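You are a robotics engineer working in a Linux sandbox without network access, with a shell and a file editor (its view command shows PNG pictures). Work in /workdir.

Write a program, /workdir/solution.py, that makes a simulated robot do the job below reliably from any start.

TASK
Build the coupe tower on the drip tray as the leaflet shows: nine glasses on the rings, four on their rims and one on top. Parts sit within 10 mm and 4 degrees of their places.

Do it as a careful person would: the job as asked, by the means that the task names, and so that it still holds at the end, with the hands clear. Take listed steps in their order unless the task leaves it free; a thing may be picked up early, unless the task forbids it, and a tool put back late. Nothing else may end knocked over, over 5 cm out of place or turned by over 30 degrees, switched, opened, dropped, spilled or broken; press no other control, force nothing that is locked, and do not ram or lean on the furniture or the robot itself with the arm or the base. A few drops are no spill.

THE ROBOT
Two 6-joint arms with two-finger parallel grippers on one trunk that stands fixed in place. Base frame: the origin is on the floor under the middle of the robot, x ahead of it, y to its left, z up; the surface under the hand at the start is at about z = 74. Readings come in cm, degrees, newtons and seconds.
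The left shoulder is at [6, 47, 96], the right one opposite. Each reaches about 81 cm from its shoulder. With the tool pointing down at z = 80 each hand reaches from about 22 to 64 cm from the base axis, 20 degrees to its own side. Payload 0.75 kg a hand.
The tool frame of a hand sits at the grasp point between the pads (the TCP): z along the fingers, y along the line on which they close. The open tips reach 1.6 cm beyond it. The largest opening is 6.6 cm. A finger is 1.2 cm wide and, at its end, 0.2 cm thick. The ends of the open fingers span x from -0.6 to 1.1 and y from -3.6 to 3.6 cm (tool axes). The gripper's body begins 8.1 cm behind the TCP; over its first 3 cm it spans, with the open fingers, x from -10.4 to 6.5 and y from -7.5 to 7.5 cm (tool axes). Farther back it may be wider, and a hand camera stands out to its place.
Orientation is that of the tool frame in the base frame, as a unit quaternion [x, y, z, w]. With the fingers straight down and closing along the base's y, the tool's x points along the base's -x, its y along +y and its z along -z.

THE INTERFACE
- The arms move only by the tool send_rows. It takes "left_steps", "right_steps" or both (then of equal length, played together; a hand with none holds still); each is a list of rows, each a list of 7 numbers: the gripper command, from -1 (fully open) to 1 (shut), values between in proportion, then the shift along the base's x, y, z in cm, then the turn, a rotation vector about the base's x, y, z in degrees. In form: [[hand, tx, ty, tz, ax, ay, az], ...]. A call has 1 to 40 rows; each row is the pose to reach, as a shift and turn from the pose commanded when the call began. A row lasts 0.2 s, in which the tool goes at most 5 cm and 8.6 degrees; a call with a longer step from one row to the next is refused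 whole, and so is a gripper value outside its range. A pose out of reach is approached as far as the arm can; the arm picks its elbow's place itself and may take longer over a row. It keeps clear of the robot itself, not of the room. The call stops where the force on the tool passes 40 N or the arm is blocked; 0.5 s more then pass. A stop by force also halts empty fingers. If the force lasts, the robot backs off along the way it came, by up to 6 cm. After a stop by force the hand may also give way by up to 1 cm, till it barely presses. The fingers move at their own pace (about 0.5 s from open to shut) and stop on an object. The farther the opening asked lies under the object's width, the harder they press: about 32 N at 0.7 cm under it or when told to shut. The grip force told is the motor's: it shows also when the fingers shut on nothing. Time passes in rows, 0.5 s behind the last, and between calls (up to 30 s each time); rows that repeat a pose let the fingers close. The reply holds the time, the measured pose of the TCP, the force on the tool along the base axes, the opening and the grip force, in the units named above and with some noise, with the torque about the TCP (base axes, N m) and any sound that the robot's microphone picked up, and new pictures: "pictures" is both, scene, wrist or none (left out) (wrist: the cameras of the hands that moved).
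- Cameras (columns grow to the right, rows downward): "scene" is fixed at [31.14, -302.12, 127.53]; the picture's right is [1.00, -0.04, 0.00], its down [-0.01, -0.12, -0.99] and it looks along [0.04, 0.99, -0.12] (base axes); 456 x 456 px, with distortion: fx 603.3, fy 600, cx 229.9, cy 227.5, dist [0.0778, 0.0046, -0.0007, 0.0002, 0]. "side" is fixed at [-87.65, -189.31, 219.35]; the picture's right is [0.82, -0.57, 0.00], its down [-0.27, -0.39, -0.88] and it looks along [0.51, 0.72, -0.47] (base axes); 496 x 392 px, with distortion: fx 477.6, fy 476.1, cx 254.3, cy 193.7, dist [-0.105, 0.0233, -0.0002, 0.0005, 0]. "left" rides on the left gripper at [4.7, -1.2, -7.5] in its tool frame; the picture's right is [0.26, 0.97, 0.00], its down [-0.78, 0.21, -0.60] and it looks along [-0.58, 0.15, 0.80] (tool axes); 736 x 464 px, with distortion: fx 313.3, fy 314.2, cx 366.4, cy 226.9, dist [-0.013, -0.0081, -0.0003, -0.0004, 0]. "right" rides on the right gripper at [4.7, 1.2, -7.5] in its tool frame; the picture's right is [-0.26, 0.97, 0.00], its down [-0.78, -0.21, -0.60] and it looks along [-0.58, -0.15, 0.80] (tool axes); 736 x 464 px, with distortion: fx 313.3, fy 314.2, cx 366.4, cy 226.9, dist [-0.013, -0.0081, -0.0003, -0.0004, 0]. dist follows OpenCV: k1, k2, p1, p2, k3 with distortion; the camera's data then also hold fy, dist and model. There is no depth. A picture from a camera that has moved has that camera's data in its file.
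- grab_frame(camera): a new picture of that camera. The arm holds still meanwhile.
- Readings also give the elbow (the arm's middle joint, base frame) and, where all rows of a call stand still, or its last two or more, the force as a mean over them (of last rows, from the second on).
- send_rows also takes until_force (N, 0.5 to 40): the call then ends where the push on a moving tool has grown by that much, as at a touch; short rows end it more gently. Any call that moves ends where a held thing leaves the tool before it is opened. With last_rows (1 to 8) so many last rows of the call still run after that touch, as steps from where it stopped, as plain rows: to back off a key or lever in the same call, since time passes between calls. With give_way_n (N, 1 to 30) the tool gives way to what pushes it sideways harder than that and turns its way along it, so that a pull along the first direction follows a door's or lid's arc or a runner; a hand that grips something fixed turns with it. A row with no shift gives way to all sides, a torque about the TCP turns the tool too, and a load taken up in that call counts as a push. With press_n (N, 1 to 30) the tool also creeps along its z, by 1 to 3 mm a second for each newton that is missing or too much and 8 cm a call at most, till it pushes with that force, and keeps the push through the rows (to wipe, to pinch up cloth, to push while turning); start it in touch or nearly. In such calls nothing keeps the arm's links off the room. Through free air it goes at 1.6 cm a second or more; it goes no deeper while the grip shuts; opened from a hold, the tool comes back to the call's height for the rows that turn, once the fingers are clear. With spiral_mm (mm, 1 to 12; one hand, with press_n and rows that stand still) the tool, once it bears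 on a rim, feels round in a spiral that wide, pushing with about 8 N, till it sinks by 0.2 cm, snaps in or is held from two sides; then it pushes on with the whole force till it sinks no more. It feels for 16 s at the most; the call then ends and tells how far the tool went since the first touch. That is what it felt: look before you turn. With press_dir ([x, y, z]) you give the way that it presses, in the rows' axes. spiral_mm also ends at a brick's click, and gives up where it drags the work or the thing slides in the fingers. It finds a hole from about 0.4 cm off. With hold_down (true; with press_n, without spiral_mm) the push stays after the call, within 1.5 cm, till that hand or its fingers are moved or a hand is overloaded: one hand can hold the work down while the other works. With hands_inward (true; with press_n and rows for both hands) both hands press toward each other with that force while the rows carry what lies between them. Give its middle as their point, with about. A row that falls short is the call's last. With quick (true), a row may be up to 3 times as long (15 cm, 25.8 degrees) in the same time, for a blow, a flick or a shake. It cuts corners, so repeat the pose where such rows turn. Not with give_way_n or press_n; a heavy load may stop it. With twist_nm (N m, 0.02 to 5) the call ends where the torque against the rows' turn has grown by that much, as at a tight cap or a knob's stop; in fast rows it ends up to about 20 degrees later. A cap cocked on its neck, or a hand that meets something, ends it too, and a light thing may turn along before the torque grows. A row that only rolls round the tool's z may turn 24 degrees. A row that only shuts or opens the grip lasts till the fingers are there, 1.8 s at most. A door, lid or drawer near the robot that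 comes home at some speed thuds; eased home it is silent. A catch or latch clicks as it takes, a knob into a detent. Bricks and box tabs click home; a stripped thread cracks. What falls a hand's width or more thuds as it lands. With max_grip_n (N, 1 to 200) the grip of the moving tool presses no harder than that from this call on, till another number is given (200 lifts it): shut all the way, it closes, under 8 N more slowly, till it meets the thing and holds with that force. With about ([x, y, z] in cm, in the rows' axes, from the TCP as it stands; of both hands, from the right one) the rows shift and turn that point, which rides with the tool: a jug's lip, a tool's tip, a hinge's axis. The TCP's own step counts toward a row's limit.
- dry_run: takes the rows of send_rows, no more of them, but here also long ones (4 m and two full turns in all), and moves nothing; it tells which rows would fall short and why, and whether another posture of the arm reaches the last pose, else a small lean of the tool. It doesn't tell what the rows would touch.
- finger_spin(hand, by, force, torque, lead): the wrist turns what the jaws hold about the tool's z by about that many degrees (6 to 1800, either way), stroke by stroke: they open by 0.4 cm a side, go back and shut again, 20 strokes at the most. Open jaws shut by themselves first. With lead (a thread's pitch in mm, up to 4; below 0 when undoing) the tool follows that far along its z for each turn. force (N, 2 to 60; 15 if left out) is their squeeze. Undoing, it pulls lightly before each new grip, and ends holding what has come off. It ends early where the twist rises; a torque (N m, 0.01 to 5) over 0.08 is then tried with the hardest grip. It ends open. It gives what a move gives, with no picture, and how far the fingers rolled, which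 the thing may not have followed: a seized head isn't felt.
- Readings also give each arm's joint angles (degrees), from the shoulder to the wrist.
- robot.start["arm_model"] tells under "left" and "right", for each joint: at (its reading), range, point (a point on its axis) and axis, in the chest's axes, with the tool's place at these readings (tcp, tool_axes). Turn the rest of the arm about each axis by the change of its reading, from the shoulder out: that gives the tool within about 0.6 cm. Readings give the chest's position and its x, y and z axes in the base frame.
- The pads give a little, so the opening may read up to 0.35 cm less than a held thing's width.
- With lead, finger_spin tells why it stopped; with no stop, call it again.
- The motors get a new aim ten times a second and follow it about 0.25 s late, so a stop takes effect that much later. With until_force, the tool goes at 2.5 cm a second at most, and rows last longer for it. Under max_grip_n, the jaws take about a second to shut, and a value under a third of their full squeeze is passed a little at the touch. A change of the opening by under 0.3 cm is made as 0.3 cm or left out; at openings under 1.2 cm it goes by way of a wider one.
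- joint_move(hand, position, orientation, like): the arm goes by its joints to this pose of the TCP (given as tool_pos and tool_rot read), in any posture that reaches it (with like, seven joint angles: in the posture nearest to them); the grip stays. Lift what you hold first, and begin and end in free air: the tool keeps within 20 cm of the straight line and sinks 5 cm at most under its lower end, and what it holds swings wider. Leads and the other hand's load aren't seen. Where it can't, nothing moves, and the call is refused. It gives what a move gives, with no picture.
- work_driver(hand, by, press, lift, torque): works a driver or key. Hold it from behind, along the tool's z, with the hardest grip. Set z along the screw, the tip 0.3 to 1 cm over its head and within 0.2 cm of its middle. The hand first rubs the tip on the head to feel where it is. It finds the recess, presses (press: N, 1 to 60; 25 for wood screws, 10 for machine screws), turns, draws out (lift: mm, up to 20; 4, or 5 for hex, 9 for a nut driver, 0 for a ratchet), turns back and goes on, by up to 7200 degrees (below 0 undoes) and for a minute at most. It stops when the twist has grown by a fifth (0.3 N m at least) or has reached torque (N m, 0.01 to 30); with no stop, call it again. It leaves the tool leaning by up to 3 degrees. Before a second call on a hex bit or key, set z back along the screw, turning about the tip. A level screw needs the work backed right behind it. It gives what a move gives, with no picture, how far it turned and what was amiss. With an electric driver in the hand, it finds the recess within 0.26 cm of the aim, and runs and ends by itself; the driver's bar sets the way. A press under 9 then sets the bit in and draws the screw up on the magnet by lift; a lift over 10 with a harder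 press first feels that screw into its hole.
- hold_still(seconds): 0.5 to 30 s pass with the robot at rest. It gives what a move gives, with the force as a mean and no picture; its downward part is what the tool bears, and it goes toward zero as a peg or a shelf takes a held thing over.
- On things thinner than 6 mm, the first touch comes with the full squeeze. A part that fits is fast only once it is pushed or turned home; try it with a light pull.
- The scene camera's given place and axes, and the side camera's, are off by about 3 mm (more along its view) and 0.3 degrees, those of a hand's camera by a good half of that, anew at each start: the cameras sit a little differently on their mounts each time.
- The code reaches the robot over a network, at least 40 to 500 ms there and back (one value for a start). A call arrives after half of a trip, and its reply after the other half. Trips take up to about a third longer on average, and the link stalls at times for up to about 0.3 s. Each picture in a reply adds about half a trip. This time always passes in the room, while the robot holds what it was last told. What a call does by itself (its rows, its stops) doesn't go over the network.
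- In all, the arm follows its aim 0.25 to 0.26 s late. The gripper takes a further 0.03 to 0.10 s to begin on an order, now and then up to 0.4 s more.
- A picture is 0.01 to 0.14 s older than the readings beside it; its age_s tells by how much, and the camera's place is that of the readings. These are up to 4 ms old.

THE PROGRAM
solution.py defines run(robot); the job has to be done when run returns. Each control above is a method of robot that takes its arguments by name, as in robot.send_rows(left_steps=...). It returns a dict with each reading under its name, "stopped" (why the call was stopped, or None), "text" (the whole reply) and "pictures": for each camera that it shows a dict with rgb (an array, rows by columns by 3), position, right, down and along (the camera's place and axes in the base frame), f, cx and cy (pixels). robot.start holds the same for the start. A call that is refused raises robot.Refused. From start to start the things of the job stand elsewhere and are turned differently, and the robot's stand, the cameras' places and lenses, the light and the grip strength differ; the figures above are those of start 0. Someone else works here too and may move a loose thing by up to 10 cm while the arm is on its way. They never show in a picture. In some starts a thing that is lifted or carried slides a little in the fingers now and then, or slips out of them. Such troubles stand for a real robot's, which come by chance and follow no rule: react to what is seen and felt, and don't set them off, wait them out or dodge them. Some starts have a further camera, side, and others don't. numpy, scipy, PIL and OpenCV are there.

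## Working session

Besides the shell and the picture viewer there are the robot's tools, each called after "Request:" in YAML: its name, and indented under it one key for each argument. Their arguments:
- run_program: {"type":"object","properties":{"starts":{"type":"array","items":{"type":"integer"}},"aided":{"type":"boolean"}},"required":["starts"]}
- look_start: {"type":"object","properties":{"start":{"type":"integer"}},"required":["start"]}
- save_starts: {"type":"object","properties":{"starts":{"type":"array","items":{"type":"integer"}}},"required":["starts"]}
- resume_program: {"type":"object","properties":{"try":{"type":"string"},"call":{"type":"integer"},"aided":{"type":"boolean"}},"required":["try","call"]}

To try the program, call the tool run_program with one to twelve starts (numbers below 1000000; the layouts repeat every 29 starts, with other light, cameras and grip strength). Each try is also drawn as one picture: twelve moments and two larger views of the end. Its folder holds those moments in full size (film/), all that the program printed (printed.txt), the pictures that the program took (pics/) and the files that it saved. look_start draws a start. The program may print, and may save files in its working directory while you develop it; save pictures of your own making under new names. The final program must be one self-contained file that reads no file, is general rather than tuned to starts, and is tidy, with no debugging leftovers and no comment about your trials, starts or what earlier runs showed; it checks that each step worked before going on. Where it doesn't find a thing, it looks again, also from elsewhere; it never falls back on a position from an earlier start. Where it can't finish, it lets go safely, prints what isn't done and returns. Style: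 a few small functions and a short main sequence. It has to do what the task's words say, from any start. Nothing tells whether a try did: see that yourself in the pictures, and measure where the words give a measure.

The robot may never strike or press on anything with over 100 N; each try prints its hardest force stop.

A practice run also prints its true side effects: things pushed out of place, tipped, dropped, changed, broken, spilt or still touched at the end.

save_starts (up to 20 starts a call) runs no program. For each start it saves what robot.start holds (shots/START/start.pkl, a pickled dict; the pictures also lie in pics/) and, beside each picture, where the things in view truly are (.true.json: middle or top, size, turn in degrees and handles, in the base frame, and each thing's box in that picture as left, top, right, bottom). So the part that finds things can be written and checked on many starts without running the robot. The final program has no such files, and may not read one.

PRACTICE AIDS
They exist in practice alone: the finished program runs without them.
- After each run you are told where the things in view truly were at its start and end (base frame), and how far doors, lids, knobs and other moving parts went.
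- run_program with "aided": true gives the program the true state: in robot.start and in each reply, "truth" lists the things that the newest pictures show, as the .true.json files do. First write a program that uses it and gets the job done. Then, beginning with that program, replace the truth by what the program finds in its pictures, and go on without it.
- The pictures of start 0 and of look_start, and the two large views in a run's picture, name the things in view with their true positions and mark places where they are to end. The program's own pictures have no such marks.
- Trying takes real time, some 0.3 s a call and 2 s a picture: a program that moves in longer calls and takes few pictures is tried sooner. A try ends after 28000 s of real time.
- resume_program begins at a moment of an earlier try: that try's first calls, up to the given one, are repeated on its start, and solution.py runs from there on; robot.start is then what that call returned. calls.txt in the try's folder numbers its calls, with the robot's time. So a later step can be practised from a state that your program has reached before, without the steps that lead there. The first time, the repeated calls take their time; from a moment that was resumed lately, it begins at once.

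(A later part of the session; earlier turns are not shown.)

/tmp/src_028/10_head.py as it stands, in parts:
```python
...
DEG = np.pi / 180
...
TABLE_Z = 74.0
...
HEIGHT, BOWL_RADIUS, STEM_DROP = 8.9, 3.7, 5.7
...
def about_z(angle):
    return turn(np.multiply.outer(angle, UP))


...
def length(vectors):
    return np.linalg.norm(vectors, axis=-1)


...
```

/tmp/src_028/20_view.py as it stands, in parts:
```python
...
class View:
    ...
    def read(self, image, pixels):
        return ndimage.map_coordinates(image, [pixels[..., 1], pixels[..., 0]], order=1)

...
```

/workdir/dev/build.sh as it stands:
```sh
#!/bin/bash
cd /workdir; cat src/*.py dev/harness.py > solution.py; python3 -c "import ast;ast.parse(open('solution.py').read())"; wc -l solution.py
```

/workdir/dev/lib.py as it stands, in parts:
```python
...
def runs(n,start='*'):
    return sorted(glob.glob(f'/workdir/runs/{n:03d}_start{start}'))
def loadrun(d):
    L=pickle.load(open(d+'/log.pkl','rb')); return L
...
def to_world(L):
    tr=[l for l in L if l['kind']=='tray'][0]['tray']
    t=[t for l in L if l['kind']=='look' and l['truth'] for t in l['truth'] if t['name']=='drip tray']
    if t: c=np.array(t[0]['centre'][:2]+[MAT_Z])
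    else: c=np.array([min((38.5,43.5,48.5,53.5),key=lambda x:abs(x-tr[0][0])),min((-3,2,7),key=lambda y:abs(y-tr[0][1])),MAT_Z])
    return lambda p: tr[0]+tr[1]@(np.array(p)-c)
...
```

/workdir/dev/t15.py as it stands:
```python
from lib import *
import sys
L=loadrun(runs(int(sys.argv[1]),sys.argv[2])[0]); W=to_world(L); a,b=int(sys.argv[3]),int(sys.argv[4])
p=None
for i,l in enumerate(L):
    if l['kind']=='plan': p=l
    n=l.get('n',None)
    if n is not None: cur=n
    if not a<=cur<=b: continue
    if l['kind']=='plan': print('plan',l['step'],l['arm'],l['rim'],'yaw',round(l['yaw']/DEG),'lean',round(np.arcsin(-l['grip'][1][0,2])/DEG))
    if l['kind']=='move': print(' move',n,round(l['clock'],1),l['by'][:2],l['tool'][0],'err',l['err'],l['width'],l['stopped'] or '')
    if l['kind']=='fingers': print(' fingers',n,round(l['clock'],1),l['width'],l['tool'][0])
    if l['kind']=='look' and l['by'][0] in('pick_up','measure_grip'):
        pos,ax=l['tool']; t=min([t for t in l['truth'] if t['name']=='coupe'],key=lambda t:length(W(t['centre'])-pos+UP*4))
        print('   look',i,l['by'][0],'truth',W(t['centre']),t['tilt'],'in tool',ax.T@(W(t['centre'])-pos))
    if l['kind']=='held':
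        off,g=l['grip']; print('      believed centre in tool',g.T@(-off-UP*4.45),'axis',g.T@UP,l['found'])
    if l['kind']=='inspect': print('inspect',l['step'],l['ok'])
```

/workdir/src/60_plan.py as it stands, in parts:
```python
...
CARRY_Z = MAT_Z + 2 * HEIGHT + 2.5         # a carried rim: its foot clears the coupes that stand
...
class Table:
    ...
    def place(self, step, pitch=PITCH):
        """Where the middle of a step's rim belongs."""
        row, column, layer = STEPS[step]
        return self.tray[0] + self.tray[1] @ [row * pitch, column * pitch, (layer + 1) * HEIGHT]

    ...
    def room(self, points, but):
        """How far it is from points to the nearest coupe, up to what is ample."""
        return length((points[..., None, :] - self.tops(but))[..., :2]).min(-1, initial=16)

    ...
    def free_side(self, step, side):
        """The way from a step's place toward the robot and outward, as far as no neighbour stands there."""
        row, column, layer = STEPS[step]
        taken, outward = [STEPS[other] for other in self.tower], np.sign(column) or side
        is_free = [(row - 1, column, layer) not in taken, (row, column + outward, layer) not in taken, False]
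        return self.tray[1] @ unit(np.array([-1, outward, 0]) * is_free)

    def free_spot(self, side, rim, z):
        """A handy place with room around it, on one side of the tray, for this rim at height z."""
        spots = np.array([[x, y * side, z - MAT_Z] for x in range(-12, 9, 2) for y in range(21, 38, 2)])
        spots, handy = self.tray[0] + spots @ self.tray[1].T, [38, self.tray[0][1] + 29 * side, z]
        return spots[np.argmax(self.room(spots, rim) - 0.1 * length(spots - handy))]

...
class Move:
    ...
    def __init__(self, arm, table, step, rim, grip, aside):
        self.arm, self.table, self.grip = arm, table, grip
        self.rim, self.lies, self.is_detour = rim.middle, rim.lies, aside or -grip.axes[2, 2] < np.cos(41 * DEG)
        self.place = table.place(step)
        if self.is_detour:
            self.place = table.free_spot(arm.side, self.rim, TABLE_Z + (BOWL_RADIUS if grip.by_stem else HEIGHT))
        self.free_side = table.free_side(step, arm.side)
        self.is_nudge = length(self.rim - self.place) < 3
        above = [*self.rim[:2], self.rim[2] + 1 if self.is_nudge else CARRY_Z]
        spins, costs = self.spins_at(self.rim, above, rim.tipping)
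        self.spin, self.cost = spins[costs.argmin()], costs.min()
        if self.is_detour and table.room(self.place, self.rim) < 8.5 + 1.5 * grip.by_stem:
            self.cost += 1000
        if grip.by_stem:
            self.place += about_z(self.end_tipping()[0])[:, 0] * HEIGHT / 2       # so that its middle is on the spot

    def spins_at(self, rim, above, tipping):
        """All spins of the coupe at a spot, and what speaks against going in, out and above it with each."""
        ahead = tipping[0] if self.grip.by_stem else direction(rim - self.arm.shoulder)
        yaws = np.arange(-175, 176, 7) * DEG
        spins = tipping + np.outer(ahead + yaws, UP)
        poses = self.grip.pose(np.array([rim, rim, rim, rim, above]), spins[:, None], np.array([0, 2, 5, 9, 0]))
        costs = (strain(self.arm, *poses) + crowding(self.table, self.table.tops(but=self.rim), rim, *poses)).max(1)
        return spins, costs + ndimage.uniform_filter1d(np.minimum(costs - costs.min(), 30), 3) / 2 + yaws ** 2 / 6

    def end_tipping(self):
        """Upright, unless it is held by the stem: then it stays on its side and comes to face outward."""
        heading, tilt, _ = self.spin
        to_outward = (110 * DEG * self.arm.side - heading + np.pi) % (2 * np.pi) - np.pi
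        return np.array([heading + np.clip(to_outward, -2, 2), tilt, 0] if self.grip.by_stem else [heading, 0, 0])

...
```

```bash
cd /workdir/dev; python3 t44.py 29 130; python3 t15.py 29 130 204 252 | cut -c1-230
```

```text
130 205 step 2 rel [12.02 -8.57] [  3.29 -10.12] stem to nearest 9.6 lP 1076+1019 room 10.3 | lS 1042+1015 room 10.3 | rP 1082+1022 room 9.3 | rS 1012+3 room 9.3
130 276 step 0 rel [12.05 -9.47] [ 3.19 -9.79] stem to nearest 11.5 lP 1076+1019 room 10.3 | lS 1040+1015 room 10.3 | rP 1081+1056 room 9.6 | rS 1010+3 room 9.6
 move 205 350.7 ['park', 'survey'] [ 36.52 -38.3  108.45] err [ 0.13 -0.01 -0.53] 2.27 
plan 2 right [47.04  2.12 83.23] yaw 127 lean 0
 fingers 206 359.5 2.27 [ 36.69 -38.31 108.59]
 move 207 364.1 ['pick_up', 'bring'] [36.72 -8.08 96.53] err [ 0.06 -0.03 -0.14] 2.27 
 move 208 366.5 ['line', 'pick_up'] [42.31 -0.95 92.06] err [-0.14  0.16 -0.1 ] 2.27 
   look 231 pick_up truth [47.04  2.16 78.9 ] 0 in tool [ 0.38 -2.49 14.11]
 move 210 369.1 ['line', 'pick_up'] [43.53 -0.63 87.32] err [ 0.14 -0.18 -0.14] 2.27 
   look 233 pick_up truth [47.04  2.16 78.9 ] 0 in tool [-0.09 -2.51  9.24]
 move 212 371.4 ['line', 'pick_up'] [44.04 -0.11 85.95] err [0.25 0.06 0.32] 2.27 
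   look 235 pick_up truth [47.04  2.16 78.9 ] 0 in tool [ 0.02 -2.01  7.76]
 move 214 373.8 ['line', 'pick_up'] [44.    0.09 84.17] err [-0.04  0.07 -0.01] 2.27 
 move 215 375.2 ['line', 'pick_up'] [44.18  0.22 83.63] err [0.01 0.1  0.13] 2.27 
   look 238 pick_up truth [47.04  2.16 78.9 ] 0 in tool [ 0.2  -2.37  5.35]
 fingers 217 377.8 0.2 [44.28  0.25 83.55]
 move 218 379.8 ['line', 'carry'] [44.   -0.09 83.95] err [-0.28 -0.34 -1.6 ] 0.2 
   look 241 measure_grip truth [46.82  1.67 79.3 ] 1 in tool [ 0.28 -2.32  5.32]
      believed centre in tool [ 0.29 -2.21  5.28] axis [-0.   -0.24 -0.97] True
 move 220 383.0 ['line', 'carry'] [44.14  0.16 94.81] err [ 0.01 -0.05 -0.07] 0.2 
   look 244 measure_grip truth [46.93  1.97 90.2 ] 1 in tool [ 0.25 -2.24  5.3 ]
      believed centre in tool [ 0.27 -2.2   5.29] axis [-0.   -0.24 -0.97] True
 move 222 391.2 ['carry', 'carry'] [ 43.9  -16.58  86.24] err [0.02 0.11 0.19] 0.28 
   look 247 measure_grip truth [ 44.31 -20.76  82.3 ] 24 in tool [ 2.09 -2.61  4.7 ]
      believed centre in tool [ 0.27 -2.2   5.29] axis [-0.   -0.24 -0.97] False
 move 224 394.0 ['line', 'lower'] [ 44.42 -16.17  84.16] err [-0.03 -0.01 -0.09] 0.28 
   look 250 measure_grip truth [ 44.83 -20.27  80.2 ] 24 in tool [ 2.02 -2.59  4.68]
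      believed centre in tool [ 2.01 -2.46  4.66] axis [-0.39 -0.18 -0.9 ] True
 move 226 399.8 ['line', 'lower'] [ 44.67 -16.19  83.64] err [-0.04 -0.14  0.23] 0.28 
   look 253 measure_grip truth [ 46.37 -19.13  79.1 ] 1 in tool [ 1.97 -2.55  4.65]
      believed centre in tool [ 2.02 -2.46  4.67] axis [-0.4  -0.18 -0.9 ] True
 move 228 402.0 ['line', 'lower'] [ 44.92 -15.91  83.02] err [0.11 0.05 0.1 ] 0.28 
   look 256 measure_grip truth [ 46.68 -18.84  78.5 ] 0 in tool [ 1.98 -2.62  4.63]
      believed centre in tool [ 2.02 -2.47  4.66] axis [-0.4  -0.17 -0.9 ] True
 fingers 230 405.1 2.27 [ 44.94 -15.87  83.  ]
 move 231 406.6 ['line', 'let_go'] [ 44.41 -16.01  83.98] err [-0.09 -0.07  0.08] 2.27 
 move 232 408.2 ['line', 'let_go'] [ 43.57 -16.02  85.74] err [-0.07  0.05  0.04] 2.27 
 move 233 410.0 ['line', 'let_go'] [ 40.99 -16.45  91.23] err [-0.03 -0.01  0.14] 2.27 
 move 234 413.0 ['park', 'fill'] [ 36.35 -38.14 109.55] err [-0.03  0.15  0.57] 2.27 
 move 235 416.1 ['look_at', 'inspect'] [43.77 -8.11 97.43] err [ 0.16 -0.18 -0.91] 2.27 
 move 237 418.7 ['look_at', 'inspect'] [40.74  2.67 99.93] err [ 0.09  0.09 -0.04] 2.27 
 move 239 421.1 ['look_at', 'inspect'] [42.85 -1.6  98.9 ] err [-0.04 -0.01  0.06] 2.27 
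 move 241 424.6 ['look_at', 'inspect'] [45.31 -9.2  97.57] err [-0.1   0.02 -0.7 ] 2.27 
 move 243 427.0 ['look_at', 'inspect'] [44.09 -4.65 99.23] err [ 0.09 -0.25  0.05] 2.27 
 move 245 432.1 ['look_at', 'inspect'] [43.64 -5.63 98.6 ] err [0.04 0.1  0.49] 2.27 
 move 247 434.5 ['look_at', 'inspect'] [41.56 -0.29 98.14] err [-0.08 -0.1  -0.56] 2.27 
 move 249 438.9 ['park', 'inspect'] [ 35.96 -38.31 109.53] err [-0.43 -0.03  0.54] 2.27 
inspect 2 None
 move 251 442.7 ['look_at', 'survey'] [ 29.26  30.3  103.7 ] err [-0.02 -0.    0.05] 2.35 
```

```bash
cd /workdir/dev; python3 - <<'EOF'
p='/workdir/src/60_plan.py'; s=open(p).read()
old=s[s.index("        self.place = table.place(step)\n        if self.is_detour:"):s.index("    def spins_at(")]
new='''        self.place, self.free_side, self.cost = table.place(step), table.free_side(step, arm.side), 0
        if self.is_detour:
            self.place = table.free_spot(arm.side, self.rim, TABLE_Z + (BOWL_RADIUS if grip.by_stem else HEIGHT))
            self.free_side = np.zeros(3)
            self.cost = 700 * max(8.5 + 1.5 * grip.by_stem - table.room(self.place, self.rim), 0)
        self.is_nudge = length(self.rim - self.place) < 3
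        above = [*self.rim[:2], self.rim[2] + 1 if self.is_nudge else CARRY_Z]
        spins, costs = self.spins_at(self.rim, above, rim.tipping)
        self.spin, self.cost = spins[costs.argmin()], self.cost + costs.min()
        if grip.by_stem:
            self.place += about_z(self.end_tipping()[0])[:, 0] * HEIGHT / 2       # so that its middle is on the spot

'''
open(p,'w').write(s.replace(old,new))
EOF
sed -n '/^class Move/,/^def rank/p' ../src/60_plan.py
(timeout 560 python3 mock7.py 0 100 > /tmp/m7a.txt 2>&1 &); timeout 560 python3 mock7.py 100 200 > /tmp/m7b.txt 2>&1; sleep 10; cat /tmp/m7a.txt /tmp/m7b.txt
```

```text
class Move:
    """A coupe's way to a step's place, or to a free spot if it is to go aside or the grip leans too far."""

    def __init__(self, arm, table, step, rim, grip, aside):
        self.arm, self.table, self.grip = arm, table, grip
        self.rim, self.lies, self.is_detour = rim.middle, rim.lies, aside or -grip.axes[2, 2] < np.cos(41 * DEG)
        self.place, self.free_side, self.cost = table.place(step), table.free_side(step, arm.side), 0
        if self.is_detour:
            self.place = table.free_spot(arm.side, self.rim, TABLE_Z + (BOWL_RADIUS if grip.by_stem else HEIGHT))
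            self.free_side = np.zeros(3)
            self.cost = 700 * max(8.5 + 1.5 * grip.by_stem - table.room(self.place, self.rim), 0)
        self.is_nudge = length(self.rim - self.place) < 3
        above = [*self.rim[:2], self.rim[2] + 1 if self.is_nudge else CARRY_Z]
        spins, costs = self.spins_at(self.rim, above, rim.tipping)
        self.spin, self.cost = spins[costs.argmin()], self.cost + costs.min()
        if grip.by_stem:
            self.place += about_z(self.end_tipping()[0])[:, 0] * HEIGHT / 2       # so that its middle is on the spot

    def spins_at(self, rim, above, tipping):
        """All spins of the coupe at a spot, and what speaks against going in, out and above it with each."""
        ahead = tipping[0] if self.grip.by_stem else direction(rim - self.arm.shoulder)
        yaws = np.arange(-175, 176, 7) * DEG
        spins = tipping + np.outer(ahead + yaws, UP)
        poses = self.grip.pose(np.array([rim, rim, rim, rim, above]), spins[:, None], np.array([0, 2, 5, 9, 0]))
        costs = (strain(self.arm, *poses) + crowding(self.table, self.table.tops(but=self.rim), rim, *poses)).max(1)
        return spins, costs + ndimage.uniform_filter1d(np.minimum(costs - costs.min(), 30), 3) / 2 + yaws ** 2 / 6

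    def end_tipping(self):
        """Upright, unless it is held by the stem: then it stays on its side and comes to face outward."""
        heading, tilt, _ = self.spin
        to_outward = (110 * DEG * self.arm.side - heading + np.pi) % (2 * np.pi) - np.pi
        return np.array([heading + np.clip(to_outward, -2, 2), tilt, 0] if self.grip.by_stem else [heading, 0, 0])

    def gate(self, z):
        """A point in front of the leaflet, on the way from the coupe to the shoulder."""
        toward = (self.arm.shoulder - self.rim) * [1, 1, 0]
        return np.array([*self.rim[:2], z]) + toward * max(self.rim[0] - self.table.tray[0][0] - 2, 0) / -toward[0]

    def way(self):
        """Points from above the coupe's spot to beside its place, each with the share of the turning done."""
        gate, entry, tops = self.gate(0), self.place + 4 * self.free_side, self.table.tops(but=self.rim)
        passed = length((np.linspace(gate, entry, 30)[:, None] - tops)[..., :2]).min(0) < 2 * BOWL_RADIUS + 2
        z = max(CARRY_Z + HEIGHT * self.lies, self.place[2] + 3, *(tops[passed, 2] + HEIGHT + 2.5))
        corners = np.array([[*self.rim[:2], CARRY_Z, 0], [*gate[:2], z, 0], [*entry[:2], z, 1],
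                            [*(self.place + 1.2 * self.free_side + 3 * UP), 1]])
        counts = 2 + (length(np.diff(corners, axis=0) * [1, 1, 1, 25]) / 3).astype(int)
        way = np.vstack([corners[0], *(np.linspace(*leg)[1:] for leg in zip(corners, corners[1:], counts))])
        return way[:, :3], way[:, 3:]

    def route(self):
        """The rims and the best spins along the way, and what speaks against them."""
        if self.is_nudge:
            return self.place[None] + UP, self.spin[None], 1000 * self.is_detour
        rims, shares = self.way()
        ends, costs = self.spins_at(self.place, rims[shares.argmax()], self.end_tipping())
        spins = self.spin + shares * (ends[:, None] - self.spin)
        q = self.arm.joints(*self.grip.pose(rims, spins))
        margin, jump = joint_margin(q).min(1) / DEG, np.abs(np.diff(q, axis=1)).max((1, 2)) / DEG
        costs += np.maximum(12 - margin, 0) ** 2 / 20 + 1000 * ((margin < -3) | (jump > 50))
        return rims, spins[costs.argmin()], costs.min()


def rank(arm, table, step, rim):
44 k 1 ok 1lA 1rP
48 k 4 ok 4lA 4lS
70 k 4 ok 4lA 4lS
75 k 2 rel [ 13.2 -17.2] h 336 FAIL 2rA
bad 1 ok 53
102 k 1 ok 1lA 1lP
116 k 2 rel [ 11.5 -12.4] h 341 FAIL 2rA 2rA
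142 k 0 ok 0lA 0lP
152 k 2 ok 2lA 2rP
169 k 5 ok 5rA 5rS
bad 1 ok 49
```

```bash
cd /workdir/dev; timeout 300 python3 mock2.py 3 60 | tail -8; ./build.sh; cat e12b.py >> ../solution.py
```

```text
6 [82.6 37.6] rel [34.1 30.6] h 255 NO PLAN
12 [70.3 29.2] rel [26.8 27.2] h 335 STEM l 2+1 l lean 51 cost 2+4 {'gleaf': (0.3, 'carry')}
15 [ 26.8 -17.9] rel [-11.7 -14.9] h 76 STEM r 1+0 STEM r 0+0 r lean 44 cost 2+3 
16 [ 38.2 -58.1] rel [ -0.3 -55.1] h 325 STEM r 0+0 r lean 44 cost 2+3 {'floor': (-9.6, 'pick_up')}
15 [ 25.7 -50.9] rel [-12.8 -47.9] h 149 r lean 51 cost 43+5 {'floor': (0.4, 'pick_up'), 'trunk': (-0.6, 'pick_up')}
12 [78.6 36.9] rel [35.1 34.9] h 85 NO PLAN
no plan 2 stems 29 of 60
1181 solution.py
```

Request:
run_program:
  starts: [130,131]
  aided: true

```text
start 130: the program ran to its end; ended at 1333 s after 791 calls; force stops 4, the hardest at 55 N; side effects: none; picture: runs/030_start130/film.png
truly, at the start (base frame, cm): coupe middle [23.1, 20.6, 78.4], turned 85.0 degrees; coupe middle [39.3, 20.3, 78.4], turned 90.0 degrees; coupe middle [58.3, 31.1, 78.4], turned 164.0 degrees; coupe middle [30.4, 32.5, 78.4], turned 73.0 degrees; coupe middle [42.6, 29.5, 78.4], turned 89.0 degrees; coupe middle [48.9, 19.8, 78.4], turned 180.0 degrees; coupe middle [42.7, 40.4, 78.4], turned -57.0 degrees; coupe middle [23.6, -17.3, 78.4], turned 94.0 degrees; coupe middle [35.4, -16.7, 78.4], turned 84.0 degrees; coupe middle [51.6, -35.6, 78.4], turned -13.0 degrees; coupe middle [31.5, -26.9, 78.4], turned 89.0 degrees; coupe middle [41.3, -26.7, 78.4], turned 90.0 degrees; coupe middle [50.0, -16.4, 78.4], turned 1.0 degrees; coupe middle [38.5, -39.9, 78.4], turned 126.0 degrees; drip tray middle [38.5, 2.0, 74.8], turned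 -90.0 degrees; tower leaflet middle [66.9, 2.0, 87.3], turned -90.0 degrees
truly, at the end (base frame, cm): coupe middle [38.6, 9.7, 78.9], turned 23.0 degrees; coupe middle [46.3, 9.6, 78.9], turned 73.0 degrees; coupe middle [34.6, 6.0, 87.8], turned -156.0 degrees; coupe middle [42.4, 5.7, 87.8], turned 24.0 degrees; coupe middle [30.5, 9.8, 78.9], turned 54.0 degrees; coupe middle [46.3, 1.9, 78.9], turned 143.0 degrees; coupe middle [38.4, 1.8, 96.7], turned -167.0 degrees; coupe middle [38.6, -5.9, 78.9], turned 114.0 degrees; coupe middle [46.4, -6.0, 78.9], turned 110.0 degrees; coupe middle [42.7, -2.1, 87.8], turned 6.0 degrees; coupe middle [30.4, 2.0, 78.9], turned 117.0 degrees; coupe middle [30.6, -5.7, 78.9], turned 114.0 degrees; coupe middle [38.7, 2.1, 78.9], turned 34.0 degrees; coupe middle [34.8, -2.1, 87.8], turned -175.0 degrees; absinthe glass middle [36.2, -52.5, 79.0], turned 90.0 degrees; absinthe glass middle [26.7, -52.5, 79.0], turned 90.0 degrees
survey 12 views 14 spare
Trying again: a coupe is not where it was.
   truth call 165 []
survey 12 views 12 spare
DROP at [-4.7 -9.5 12.9] heading 12
Trying again: test drop.
   truth call 325 [([33.6, -2.2, 78.1], 80), ([38.8, 2.4, 79.1], 4)]
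survey 36 views 9 spare ('lying', [36.9, 1.0, 77.7], 0.05)
shifts right [36.9  1.  77.7] [44. 85. 44.] lean -90 cost 655 call 401
Trying again: the right arm stopped: stopped in row 4 (right hand): the force on the tool passed its limit at 42 N (the readings are from after the stop); the commanded pose is now the measured one.
   truth call 442 []
survey 12 views 9 spare
nudge 3 [-0.09  0.91  0.01]
The tower stands.
SCORE 14 worst 0.43 tilt 0 tray [38.5, 2.0, 74.8]

start 131: the program ran to its end; ended at 1440 s after 960 calls; force stops 0; side effects: none; picture: runs/030_start131/film.png
truly, at the start (base frame, cm): coupe middle [26.2, 15.8, 78.4], turned 78.0 degrees; coupe middle [37.2, 15.1, 78.4], turned 89.0 degrees; coupe middle [46.5, 16.5, 78.4], turned 90.0 degrees; coupe middle [28.6, 26.2, 78.4], turned 76.0 degrees; coupe middle [44.4, 31.6, 78.4], turned -168.0 degrees; coupe middle [61.6, 26.5, 78.4], turned -146.0 degrees; coupe middle [33.0, 36.7, 78.4], turned -168.0 degrees; coupe middle [25.2, -21.7, 78.4], turned 92.0 degrees; coupe middle [35.1, -21.5, 78.4], turned 90.0 degrees; coupe middle [44.8, -23.7, 78.4], turned 85.0 degrees; coupe middle [24.6, -32.7, 78.4], turned 91.0 degrees; coupe middle [43.5, -42.9, 78.4], turned -158.0 degrees; coupe middle [58.3, -37.8, 78.4], turned -117.0 degrees; coupe middle [29.0, -48.2, 78.4], turned -168.0 degrees; drip tray middle [38.5, -3.0, 74.8], turned -90.0 degrees; tower leaflet middle [65.4, -6.2, 87.3], turned -85.0 degrees
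truly, at the end (base frame, cm): coupe middle [38.6, -3.2, 78.9], turned 15.0 degrees; coupe middle [46.4, 5.1, 78.9], turned 61.0 degrees; coupe middle [38.4, 5.0, 78.9], turned 73.0 degrees; coupe middle [30.8, -3.1, 78.9], turned 42.0 degrees; coupe middle [30.7, 5.0, 78.9], turned 161.0 degrees; coupe middle [42.3, 0.8, 87.8], turned -128.0 degrees; coupe middle [34.6, 0.8, 87.8], turned 133.0 degrees; coupe middle [38.6, -3.0, 96.7], turned 11.0 degrees; coupe middle [46.4, -3.0, 78.9], turned 134.0 degrees; coupe middle [46.3, -11.0, 78.9], turned 114.0 degrees; coupe middle [38.5, -10.8, 78.9], turned 136.0 degrees; coupe middle [42.4, -7.0, 87.8], turned -96.0 degrees; coupe middle [30.6, -10.7, 78.9], turned -137.0 degrees; coupe middle [34.6, -7.1, 87.8], turned -105.0 degrees; absinthe glass middle [36.2, -57.5, 79.0], turned 90.0 degrees; absinthe glass middle [26.7, -57.5, 79.0], turned 90.0 degrees
survey 12 views 14 spare
DROP at [  5.4 -10.6  12.9] heading -16
Trying again: test drop.
   truth call 181 [([51.2, -8.7, 77.6], 88)]
survey 36 views 12 spare ('lying', [54.5, -10.3, 77.7], 0.12)
rights right [ 54.5 -10.3  77.7] [-36.  85.  23.] lean -51 cost 15 call 257
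   truth call 290 []
survey 12 views 12 spare
DROP at [ -3.9 -10.5  12.9] heading -11
Trying again: test drop.
   truth call 448 [([36.7, -12.5, 77.8], 85)]
survey 12 views 9 spare ('lying', [41.0, -12.1, 77.7], 0.23)
shifts right [ 41.  -12.1  77.7] [ 0. 85.  0.] lean -90 cost 10 call 474
   truth call 504 [([38.4, -25.1, 77.3], 85)]
survey 12 views 9 spare ('lying', [37.1, -28.3, 77.7], 0.34)
Trying again: a coupe is not where it was.
   truth call 617 [([38.4, -25.1, 77.3], 85)]
survey 12 views 7 spare ('lying', [37.1, -28.3, 77.7], 0.46)
unseen in hand, call 696
   truth call 838 [([38.4, -25.1, 77.3], 85)]
survey 12 views 1 spare ('lying', [36.8, -28.3, 77.7], 0.41)
rights right [ 36.8 -28.3  77.7] [-116.   85.   45.] lean 44 cost 3 call 864
   truth call 902 []
survey 12 views 1 spare
The tower stands.
SCORE 14 worst 0.45 tilt 0 tray [38.5, -3.0, 74.8]
```

```bash
cd /workdir/dev; python3 t44.py 30 130; python3 t15.py 30 130 400 432 | cut -c1-260; python3 - <<'EOF'
from lib import *
L=loadrun(runs(30,'130')[0]); W=to_world(L)
p=[l for l in L if l['kind']=='plan' and l['detour']][0]; print(p['place'],p['rim'],p['spin']/DEG)
s=[l for l in L if l['kind']=='survey'][2]; print([r['middle'].round(1).tolist() for r in s['spare']])
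i=[l for l in L if l['kind']=='inspect']; print([{k:v['middle'].round(1).tolist() for k,v in x['tower'].items()} for x in i[5:8]])
for l in L:
    if l['kind']=='move' and 401<l['n']<430: print(l['n'],l['text'][:330].replace('\n',' '))
EOF
```

```text
130 401 step 5 rel [-2.34 -1.59] [-8.5  -7.97] stem to nearest 9.2 lP 1063+3 room 10.3 | lS 22+1016 room 10.3 | rP 2094+1030 room 9.1 | rS 655+0 room 9.1
 move 401 669.7 ['park', 'survey'] [ 36.38 -38.21 108.67] err [ 0.03  0.05 -0.27] 2.27 
plan 5 right [36.86  0.96 77.7 ] yaw 44 lean -90
 fingers 402 685.1 2.27 [ 36.3  -38.3  108.67]
 move 403 688.5 ['pick_up', 'bring'] [32.43 -3.43 97.  ] err [ 0.13  0.01 -0.13] 2.27 
 move 404 690.7 ['line', 'pick_up'] [32.21 -3.37 87.04] err [-0.09  0.07 -0.05] 2.27 
 move 405 692.5 ['line', 'pick_up'] [32.61 -3.3  82.01] err [-0.01 -0.16 -0.1 ] 2.27 
 move 406 694.0 ['line', 'pick_up'] [32.8  -3.07 80.28] err [ 0.08 -0.04 -0.02] 2.27 
 move 407 695.6 ['line', 'pick_up'] [32.91 -2.81 78.88] err [0.09 0.13 0.06] 2.27 
 move 408 697.0 ['line', 'pick_up'] [32.87 -2.77 78.19] err [0.01 0.12 0.07] 2.27 
 fingers 409 698.8 0.48 [32.76 -2.8  78.07]
 move 410 700.8 ['line', 'carry'] [32.59 -3.08 79.02] err [-0.16 -0.27 -1.05] 0.48 
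      believed centre in tool [-1.05  0.    0.9 ] axis [-1.  0.  0.] False
 move 411 703.7 ['line', 'carry'] [32.78 -2.91 95.32] err [-0.08 -0.02  0.15] 0.45 
      believed centre in tool [-1.05  0.    0.9 ] axis [-1.  0.  0.] False
 move 412 712.5 ['carry', 'carry'] [ 36.46 -16.97  82.65] err [0.32 0.43 1.53] 0.45 
      believed centre in tool [-1.05  0.    0.9 ] axis [-1.  0.  0.] False
 move 414 715.5 ['line', 'lower'] [ 36.55 -16.74  82.44] err [0.41 0.67 3.12] 0.48 
 move 415 724.3 ['take_back', 'bring'] [32.87 -2.97 93.21] err [ 0.01 -0.08 -1.96] 0.45 
 move 416 726.9 ['line', 'take_back'] [33.11 -2.57 81.79] err [0.25 0.33 0.67] 0.45 
      believed centre in tool [-1.05  0.    0.9 ] axis [-1.  0.  0.] False
 move 417 728.8 ['line', 'lower'] [33.19 -2.05 81.52] err [0.32 0.85 2.21] 0.39 
      believed centre in tool [-1.05  0.    0.9 ] axis [-1.  0.  0.] False
 move 419 732.1 ['line', 'lower'] [33.33 -1.85 81.54] err [0.47 1.04 3.02] 0.39 
 move 420 734.3 ['take_back', 'bring'] [32.92 -3.32 93.57] err [ 0.05 -0.43 -1.6 ] 0.39 
 move 422 738.3 ['line', 'take_back'] [32.9  -2.59 83.33] err [0.04 0.31 2.21] 0.39 
 move 423 740.7 ['take_back', 'bring'] [32.88 -2.83 95.21] err [0.02 0.06 0.04] 0.39 
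 move 425 745.0 ['line', 'take_back'] [32.99 -2.61 83.29] err [0.12 0.28 2.17] 0.39 
 fingers 426 746.7 2.3 [32.98 -2.65 83.11]
 move 427 748.3 ['line', 'let_go'] [32.98 -2.74 84.22] err [ 0.08 -0.02  0.12] 2.3 
 move 428 749.9 ['line', 'let_go'] [32.66 -2.83 86.19] err [-0.1   0.05  0.1 ] 2.3 
 move 429 751.7 ['line', 'let_go'] [32.33 -3.27 92.06] err [-0.    0.04  0.  ] 2.3 
 move 430 755.2 ['park', 'fill'] [ 35.81 -38.37 109.32] err [-0.55 -0.11  0.38] 2.3 
 move 431 758.6 ['look_at', 'inspect'] [37.3  -6.68 95.58] err [ 0.3   0.11 -2.31] 2.3 
[ 37.98 -22.65  77.7 ] [36.86  0.96 77.7 ] [44. 85. 44.]
[[32.3, 33.2, 82.6], [31.2, -26.1, 82.7], [50.9, -35.6, 82.8], [37.8, -39.4, 82.8], [41.0, -26.3, 82.7], [59.8, 30.7, 83.2], [44.3, 29.8, 82.7], [44.8, 40.7, 82.9], [36.9, 1.0, 77.7]]
[{4: [39.5, 10.1, 83.3], 0: [47.1, 2.1, 83.3], 1: [47.3, 9.8, 83.2], 3: [39.2, 2.3, 83.3], 2: [46.9, -5.9, 83.2]}, {0: [47.1, 2.1, 83.3], 1: [47.3, 9.8, 83.2], 2: [46.9, -5.9, 83.2], 4: [39.5, 10.1, 83.2], 3: [39.8, 2.9, 83.5]}, {0: [47.1, 2.1, 83.3], 1: [47.3, 9.8, 83.2], 2: [46.9, -5.9, 83.2], 4: [39.7, 10.7, 83.3], 3: [39.2, 3.4, 83.4]}]
403 clock: 688.5 left_tool_pos: [37.08, 38.72, 109.55] left_tool_rot: [0.128, 0.988, -0.013, 0.087] left_wrist_force: [1.5, 0.8, -0.8] left_wrist_torque: [0.04, 0.0, -0.01] left_width: 2.3 left_gripper_force: 0.1 left_joint angles: [14.8, -13.5, 0.0, 98.4, 0.2, 85.0, 0.1] left_elbow: [4.82, 47.28, 126.6] right_tool_pos: [31.72, -4.4
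404 clock: 690.7 left_tool_pos: [37.08, 38.72, 109.56] left_tool_rot: [0.128, 0.988, -0.013, 0.087] left_wrist_force: [1.1, 0.2, 1.2] left_wrist_torque: [0.01, 0.03, 0.01] left_width: 2.3 left_gripper_force: 0.1 left_joint angles: [14.8, -13.5, 0.0, 98.4, 0.2, 85.0, 0.1] left_elbow: [4.82, 47.28, 126.6] right_tool_pos: [31.56, -4.38
405 clock: 692.5 left_tool_pos: [37.07, 38.72, 109.56] left_tool_rot: [0.128, 0.988, -0.013, 0.087] left_wrist_force: [0.7, -1.6, -0.5] left_wrist_torque: [-0.02, -0.03, 0.01] left_width: 2.3 left_gripper_force: 0.1 left_joint angles: [14.8, -13.5, 0.0, 98.4, 0.2, 85.0, 0.1] left_elbow: [4.82, 47.28, 126.6] right_tool_pos: [32.01, -
406 clock: 694.0 left_tool_pos: [37.07, 38.72, 109.57] left_tool_rot: [0.128, 0.988, -0.013, 0.087] left_wrist_force: [0.7, -0.5, -0.1] left_wrist_torque: [0.0, 0.0, -0.02] left_width: 2.3 left_gripper_force: 0.1 left_joint angles: [14.8, -13.5, 0.0, 98.4, 0.2, 85.0, 0.1] left_elbow: [4.82, 47.28, 126.6] right_tool_pos: [32.22, -4.0
407 clock: 695.6 left_tool_pos: [37.07, 38.72, 109.57] left_tool_rot: [0.128, 0.988, -0.013, 0.087] left_wrist_force: [1.4, 0.3, 0.3] left_wrist_torque: [0.0, 0.01, -0.01] left_width: 2.3 left_gripper_force: 0.0 left_joint angles: [14.8, -13.5, 0.0, 98.4, 0.2, 85.0, 0.1] left_elbow: [4.82, 47.28, 126.6] right_tool_pos: [32.33, -3.81
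408 clock: 697.0 left_tool_pos: [37.07, 38.72, 109.57] left_tool_rot: [0.128, 0.988, -0.013, 0.087] left_wrist_force: [0.5, 0.1, 0.5] left_wrist_torque: [-0.01, -0.01, -0.01] left_width: 2.3 left_gripper_force: 0.0 left_joint angles: [14.8, -13.5, 0.0, 98.4, 0.2, 85.0, 0.1] left_elbow: [4.82, 47.28, 126.6] right_tool_pos: [32.3, -3.
410 clock: 700.8 left_tool_pos: [37.07, 38.72, 109.58] left_tool_rot: [0.128, 0.988, -0.013, 0.088] left_wrist_force: [1.6, -0.3, -0.4] left_wrist_torque: [0.06, -0.01, 0.03] left_width: 2.3 left_gripper_force: 0.0 left_joint angles: [14.8, -13.5, 0.0, 98.4, 0.2, 85.0, 0.1] left_elbow: [4.82, 47.28, 126.6] right_tool_pos: [32.01, -4
411 clock: 703.7 left_tool_pos: [37.06, 38.72, 109.59] left_tool_rot: [0.128, 0.988, -0.013, 0.088] left_wrist_force: [1.4, -1.1, -0.2] left_wrist_torque: [-0.02, 0.0, -0.02] left_width: 2.3 left_gripper_force: 0.0 left_joint angles: [14.8, -13.6, 0.0, 98.4, 0.2, 85.0, 0.1] left_elbow: [4.82, 47.28, 126.6] right_tool_pos: [32.07, -3
412 clock: 712.5 left_tool_pos: [37.07, 38.74, 109.61] left_tool_rot: [0.128, 0.988, -0.013, 0.088] left_wrist_force: [0.7, -0.3, -0.4] left_wrist_torque: [-0.03, 0.01, 0.02] left_width: 2.3 left_gripper_force: 0.1 left_joint angles: [14.8, -13.6, 0.0, 98.4, 0.2, 85.0, 0.1] left_elbow: [4.82, 47.28, 126.6] right_tool_pos: [36.23, -1
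414 clock: 715.5 left_tool_pos: [37.07, 38.74, 109.6] left_tool_rot: [0.128, 0.988, -0.013, 0.088] left_wrist_force: [1.7, -1.0, 1.0] left_wrist_torque: [0.04, 0.1, 0.02] left_width: 2.3 left_gripper_force: 0.0 left_joint angles: [14.8, -13.6, 0.0, 98.4, 0.2, 85.0, 0.1] left_elbow: [4.82, 47.28, 126.6] right_tool_pos: [36.33, -17.57
415 clock: 724.3 left_tool_pos: [37.07, 38.76, 109.58] left_tool_rot: [0.128, 0.988, -0.013, 0.088] left_wrist_force: [-0.2, -0.1, 1.1] left_wrist_torque: [0.02, 0.05, 0.02] left_width: 2.3 left_gripper_force: 0.0 left_joint angles: [14.8, -13.6, 0.0, 98.5, 0.2, 85.0, 0.1] left_elbow: [4.82, 47.28, 126.6] right_tool_pos: [32.16, -3.
416 clock: 726.9 left_tool_pos: [37.07, 38.76, 109.58] left_tool_rot: [0.128, 0.988, -0.013, 0.088] left_wrist_force: [0.5, -1.0, -0.3] left_wrist_torque: [0.03, 0.08, 0.01] left_width: 2.3 left_gripper_force: 0.1 left_joint angles: [14.8, -13.6, 0.0, 98.5, 0.2, 85.0, 0.0] left_elbow: [4.82, 47.28, 126.6] right_tool_pos: [32.5, -3.5
417 clock: 728.8 left_tool_pos: [37.07, 38.76, 109.58] left_tool_rot: [0.128, 0.988, -0.013, 0.088] left_wrist_force: [0.6, -0.6, 1.0] left_wrist_torque: [0.03, 0.06, -0.01] left_width: 2.3 left_gripper_force: 0.2 left_joint angles: [14.8, -13.6, 0.0, 98.5, 0.2, 85.0, 0.0] left_elbow: [4.82, 47.28, 126.6] right_tool_pos: [32.59, -3.
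419 clock: 732.1 left_tool_pos: [37.07, 38.76, 109.57] left_tool_rot: [0.128, 0.988, -0.013, 0.088] left_wrist_force: [1.4, -0.4, 0.2] left_wrist_torque: [0.03, 0.11, -0.02] left_width: 2.3 left_gripper_force: 0.0 left_joint angles: [14.8, -13.6, 0.0, 98.5, 0.2, 84.9, 0.0] left_elbow: [4.82, 47.28, 126.6] right_tool_pos: [32.74, -2.
420 clock: 734.3 left_tool_pos: [37.06, 38.77, 109.56] left_tool_rot: [0.127, 0.988, -0.013, 0.088] left_wrist_force: [1.1, -0.9, 0.8] left_wrist_torque: [0.03, 0.11, 0.04] left_width: 2.3 left_gripper_force: 0.0 left_joint angles: [14.8, -13.6, 0.0, 98.5, 0.2, 84.9, 0.0] left_elbow: [4.82, 47.28, 126.6] right_tool_pos: [32.21, -4.3
422 clock: 738.3 left_tool_pos: [37.06, 38.76, 109.57] left_tool_rot: [0.127, 0.988, -0.013, 0.088] left_wrist_force: [0.6, -0.7, 0.9] left_wrist_torque: [0.01, 0.08, 0.01] left_width: 2.3 left_gripper_force: 0.0 left_joint angles: [14.7, -13.6, 0.0, 98.6, 0.2, 84.9, 0.0] left_elbow: [4.69, 47.3, 126.61] right_tool_pos: [32.28, -3.5
423 clock: 740.7 left_tool_pos: [37.06, 38.76, 109.57] left_tool_rot: [0.127, 0.988, -0.013, 0.088] left_wrist_force: [0.6, -0.4, -0.1] left_wrist_torque: [0.01, 0.04, 0.01] left_width: 2.3 left_gripper_force: 0.1 left_joint angles: [14.7, -13.7, 0.0, 98.6, 0.2, 84.9, 0.0] left_elbow: [4.69, 47.3, 126.61] right_tool_pos: [32.16, -3.
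425 clock: 745.0 left_tool_pos: [37.06, 38.77, 109.56] left_tool_rot: [0.127, 0.988, -0.013, 0.088] left_wrist_force: [1.4, -0.5, 1.4] left_wrist_torque: [0.03, 0.13, 0.03] left_width: 2.3 left_gripper_force: 0.1 left_joint angles: [14.7, -13.7, 0.0, 98.6, 0.2, 84.9, 0.0] left_elbow: [4.69, 47.3, 126.61] right_tool_pos: [32.37, -3.6
427 clock: 748.3 left_tool_pos: [37.06, 38.77, 109.55] left_tool_rot: [0.127, 0.988, -0.013, 0.088] left_wrist_force: [1.1, -0.6, 0.8] left_wrist_torque: [0.03, 0.05, 0.0] left_width: 2.3 left_gripper_force: 0.0 left_joint angles: [14.7, -13.7, 0.0, 98.6, 0.2, 84.9, 0.0] left_elbow: [4.69, 47.3, 126.61] right_tool_pos: [32.36, -3.74
428 clock: 749.9 left_tool_pos: [37.06, 38.77, 109.55] left_tool_rot: [0.127, 0.988, -0.013, 0.088] left_wrist_force: [1.3, -0.1, -0.1] left_wrist_torque: [0.01, 0.1, 0.04] left_width: 2.3 left_gripper_force: 0.0 left_joint angles: [14.7, -13.7, 0.0, 98.6, 0.2, 84.9, 0.0] left_elbow: [4.69, 47.3, 126.61] right_tool_pos: [32.02, -3.8
429 clock: 751.7 left_tool_pos: [37.05, 38.78, 109.54] left_tool_rot: [0.127, 0.988, -0.013, 0.088] left_wrist_force: [0.7, -1.2, 0.7] left_wrist_torque: [-0.01, 0.08, -0.02] left_width: 2.3 left_gripper_force: 0.0 left_joint angles: [14.7, -13.7, 0.0, 98.6, 0.2, 84.9, 0.0] left_elbow: [4.69, 47.3, 126.61] right_tool_pos: [31.65, -4
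```

```bash
cd /workdir/dev; cat > t45.py <<'EOF'
from lib import *
E=[]
for n in (20,21,22,23,26,27,28,29,30):
    for d in runs(n):
        held={}
        for l in loadrun(d):
            if l['kind']=='fingers': held[l['arm']]=l['by'][0]=='pick_up' and .1<l['width']<1.5
            if l['kind']=='move' and held.get(l['arm']) and 'out of reach' not in l['text']: E.append((round(float(l['err'][2]),2),d.split('/')[-1],l['n'],l['by'][:2],bool(l['stopped'])))
E.sort(reverse=True); print(len(E)); [print(e) for e in E[:22]]
EOF
python3 t45.py
```

```text
3702
(3.12, '030_start130', 414, ['line', 'lower'], False)
(3.02, '030_start130', 419, ['line', 'lower'], False)
(2.21, '030_start130', 422, ['line', 'take_back'], False)
(2.21, '030_start130', 417, ['line', 'lower'], False)
(2.17, '030_start130', 425, ['line', 'take_back'], False)
(1.53, '030_start130', 412, ['carry', 'carry'], False)
(0.91, '029_start127', 217, ['carry', 'carry'], False)
(0.76, '027_start124', 694, ['line', 'lower'], False)
(0.75, '029_start127', 564, ['carry', 'carry'], False)
(0.71, '028_start118', 581, ['carry', 'carry'], False)
(0.67, '030_start130', 416, ['line', 'take_back'], False)
(0.66, '021_start77', 322, ['carry', 'bring'], False)
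(0.58, '028_start127', 391, ['line', 'lower'], False)
(0.58, '023_start107', 566, ['line', '_run'], False)
(0.57, '029_start127', 161, ['line', 'carry'], False)
(0.56, '021_start80', 308, ['line', 'lower'], False)
(0.56, '020_start6', 322, ['line', 'lower'], False)
(0.54, '021_start80', 310, ['line', 'settle'], False)
(0.53, '022_start94', 376, ['carry', 'bring'], False)
(0.52, '021_start80', 311, ['line', 'settle'], False)
(0.52, '020_start6', 324, ['line', 'settle'], False)
(0.52, '020_start6', 323, ['line', 'settle'], False)
```

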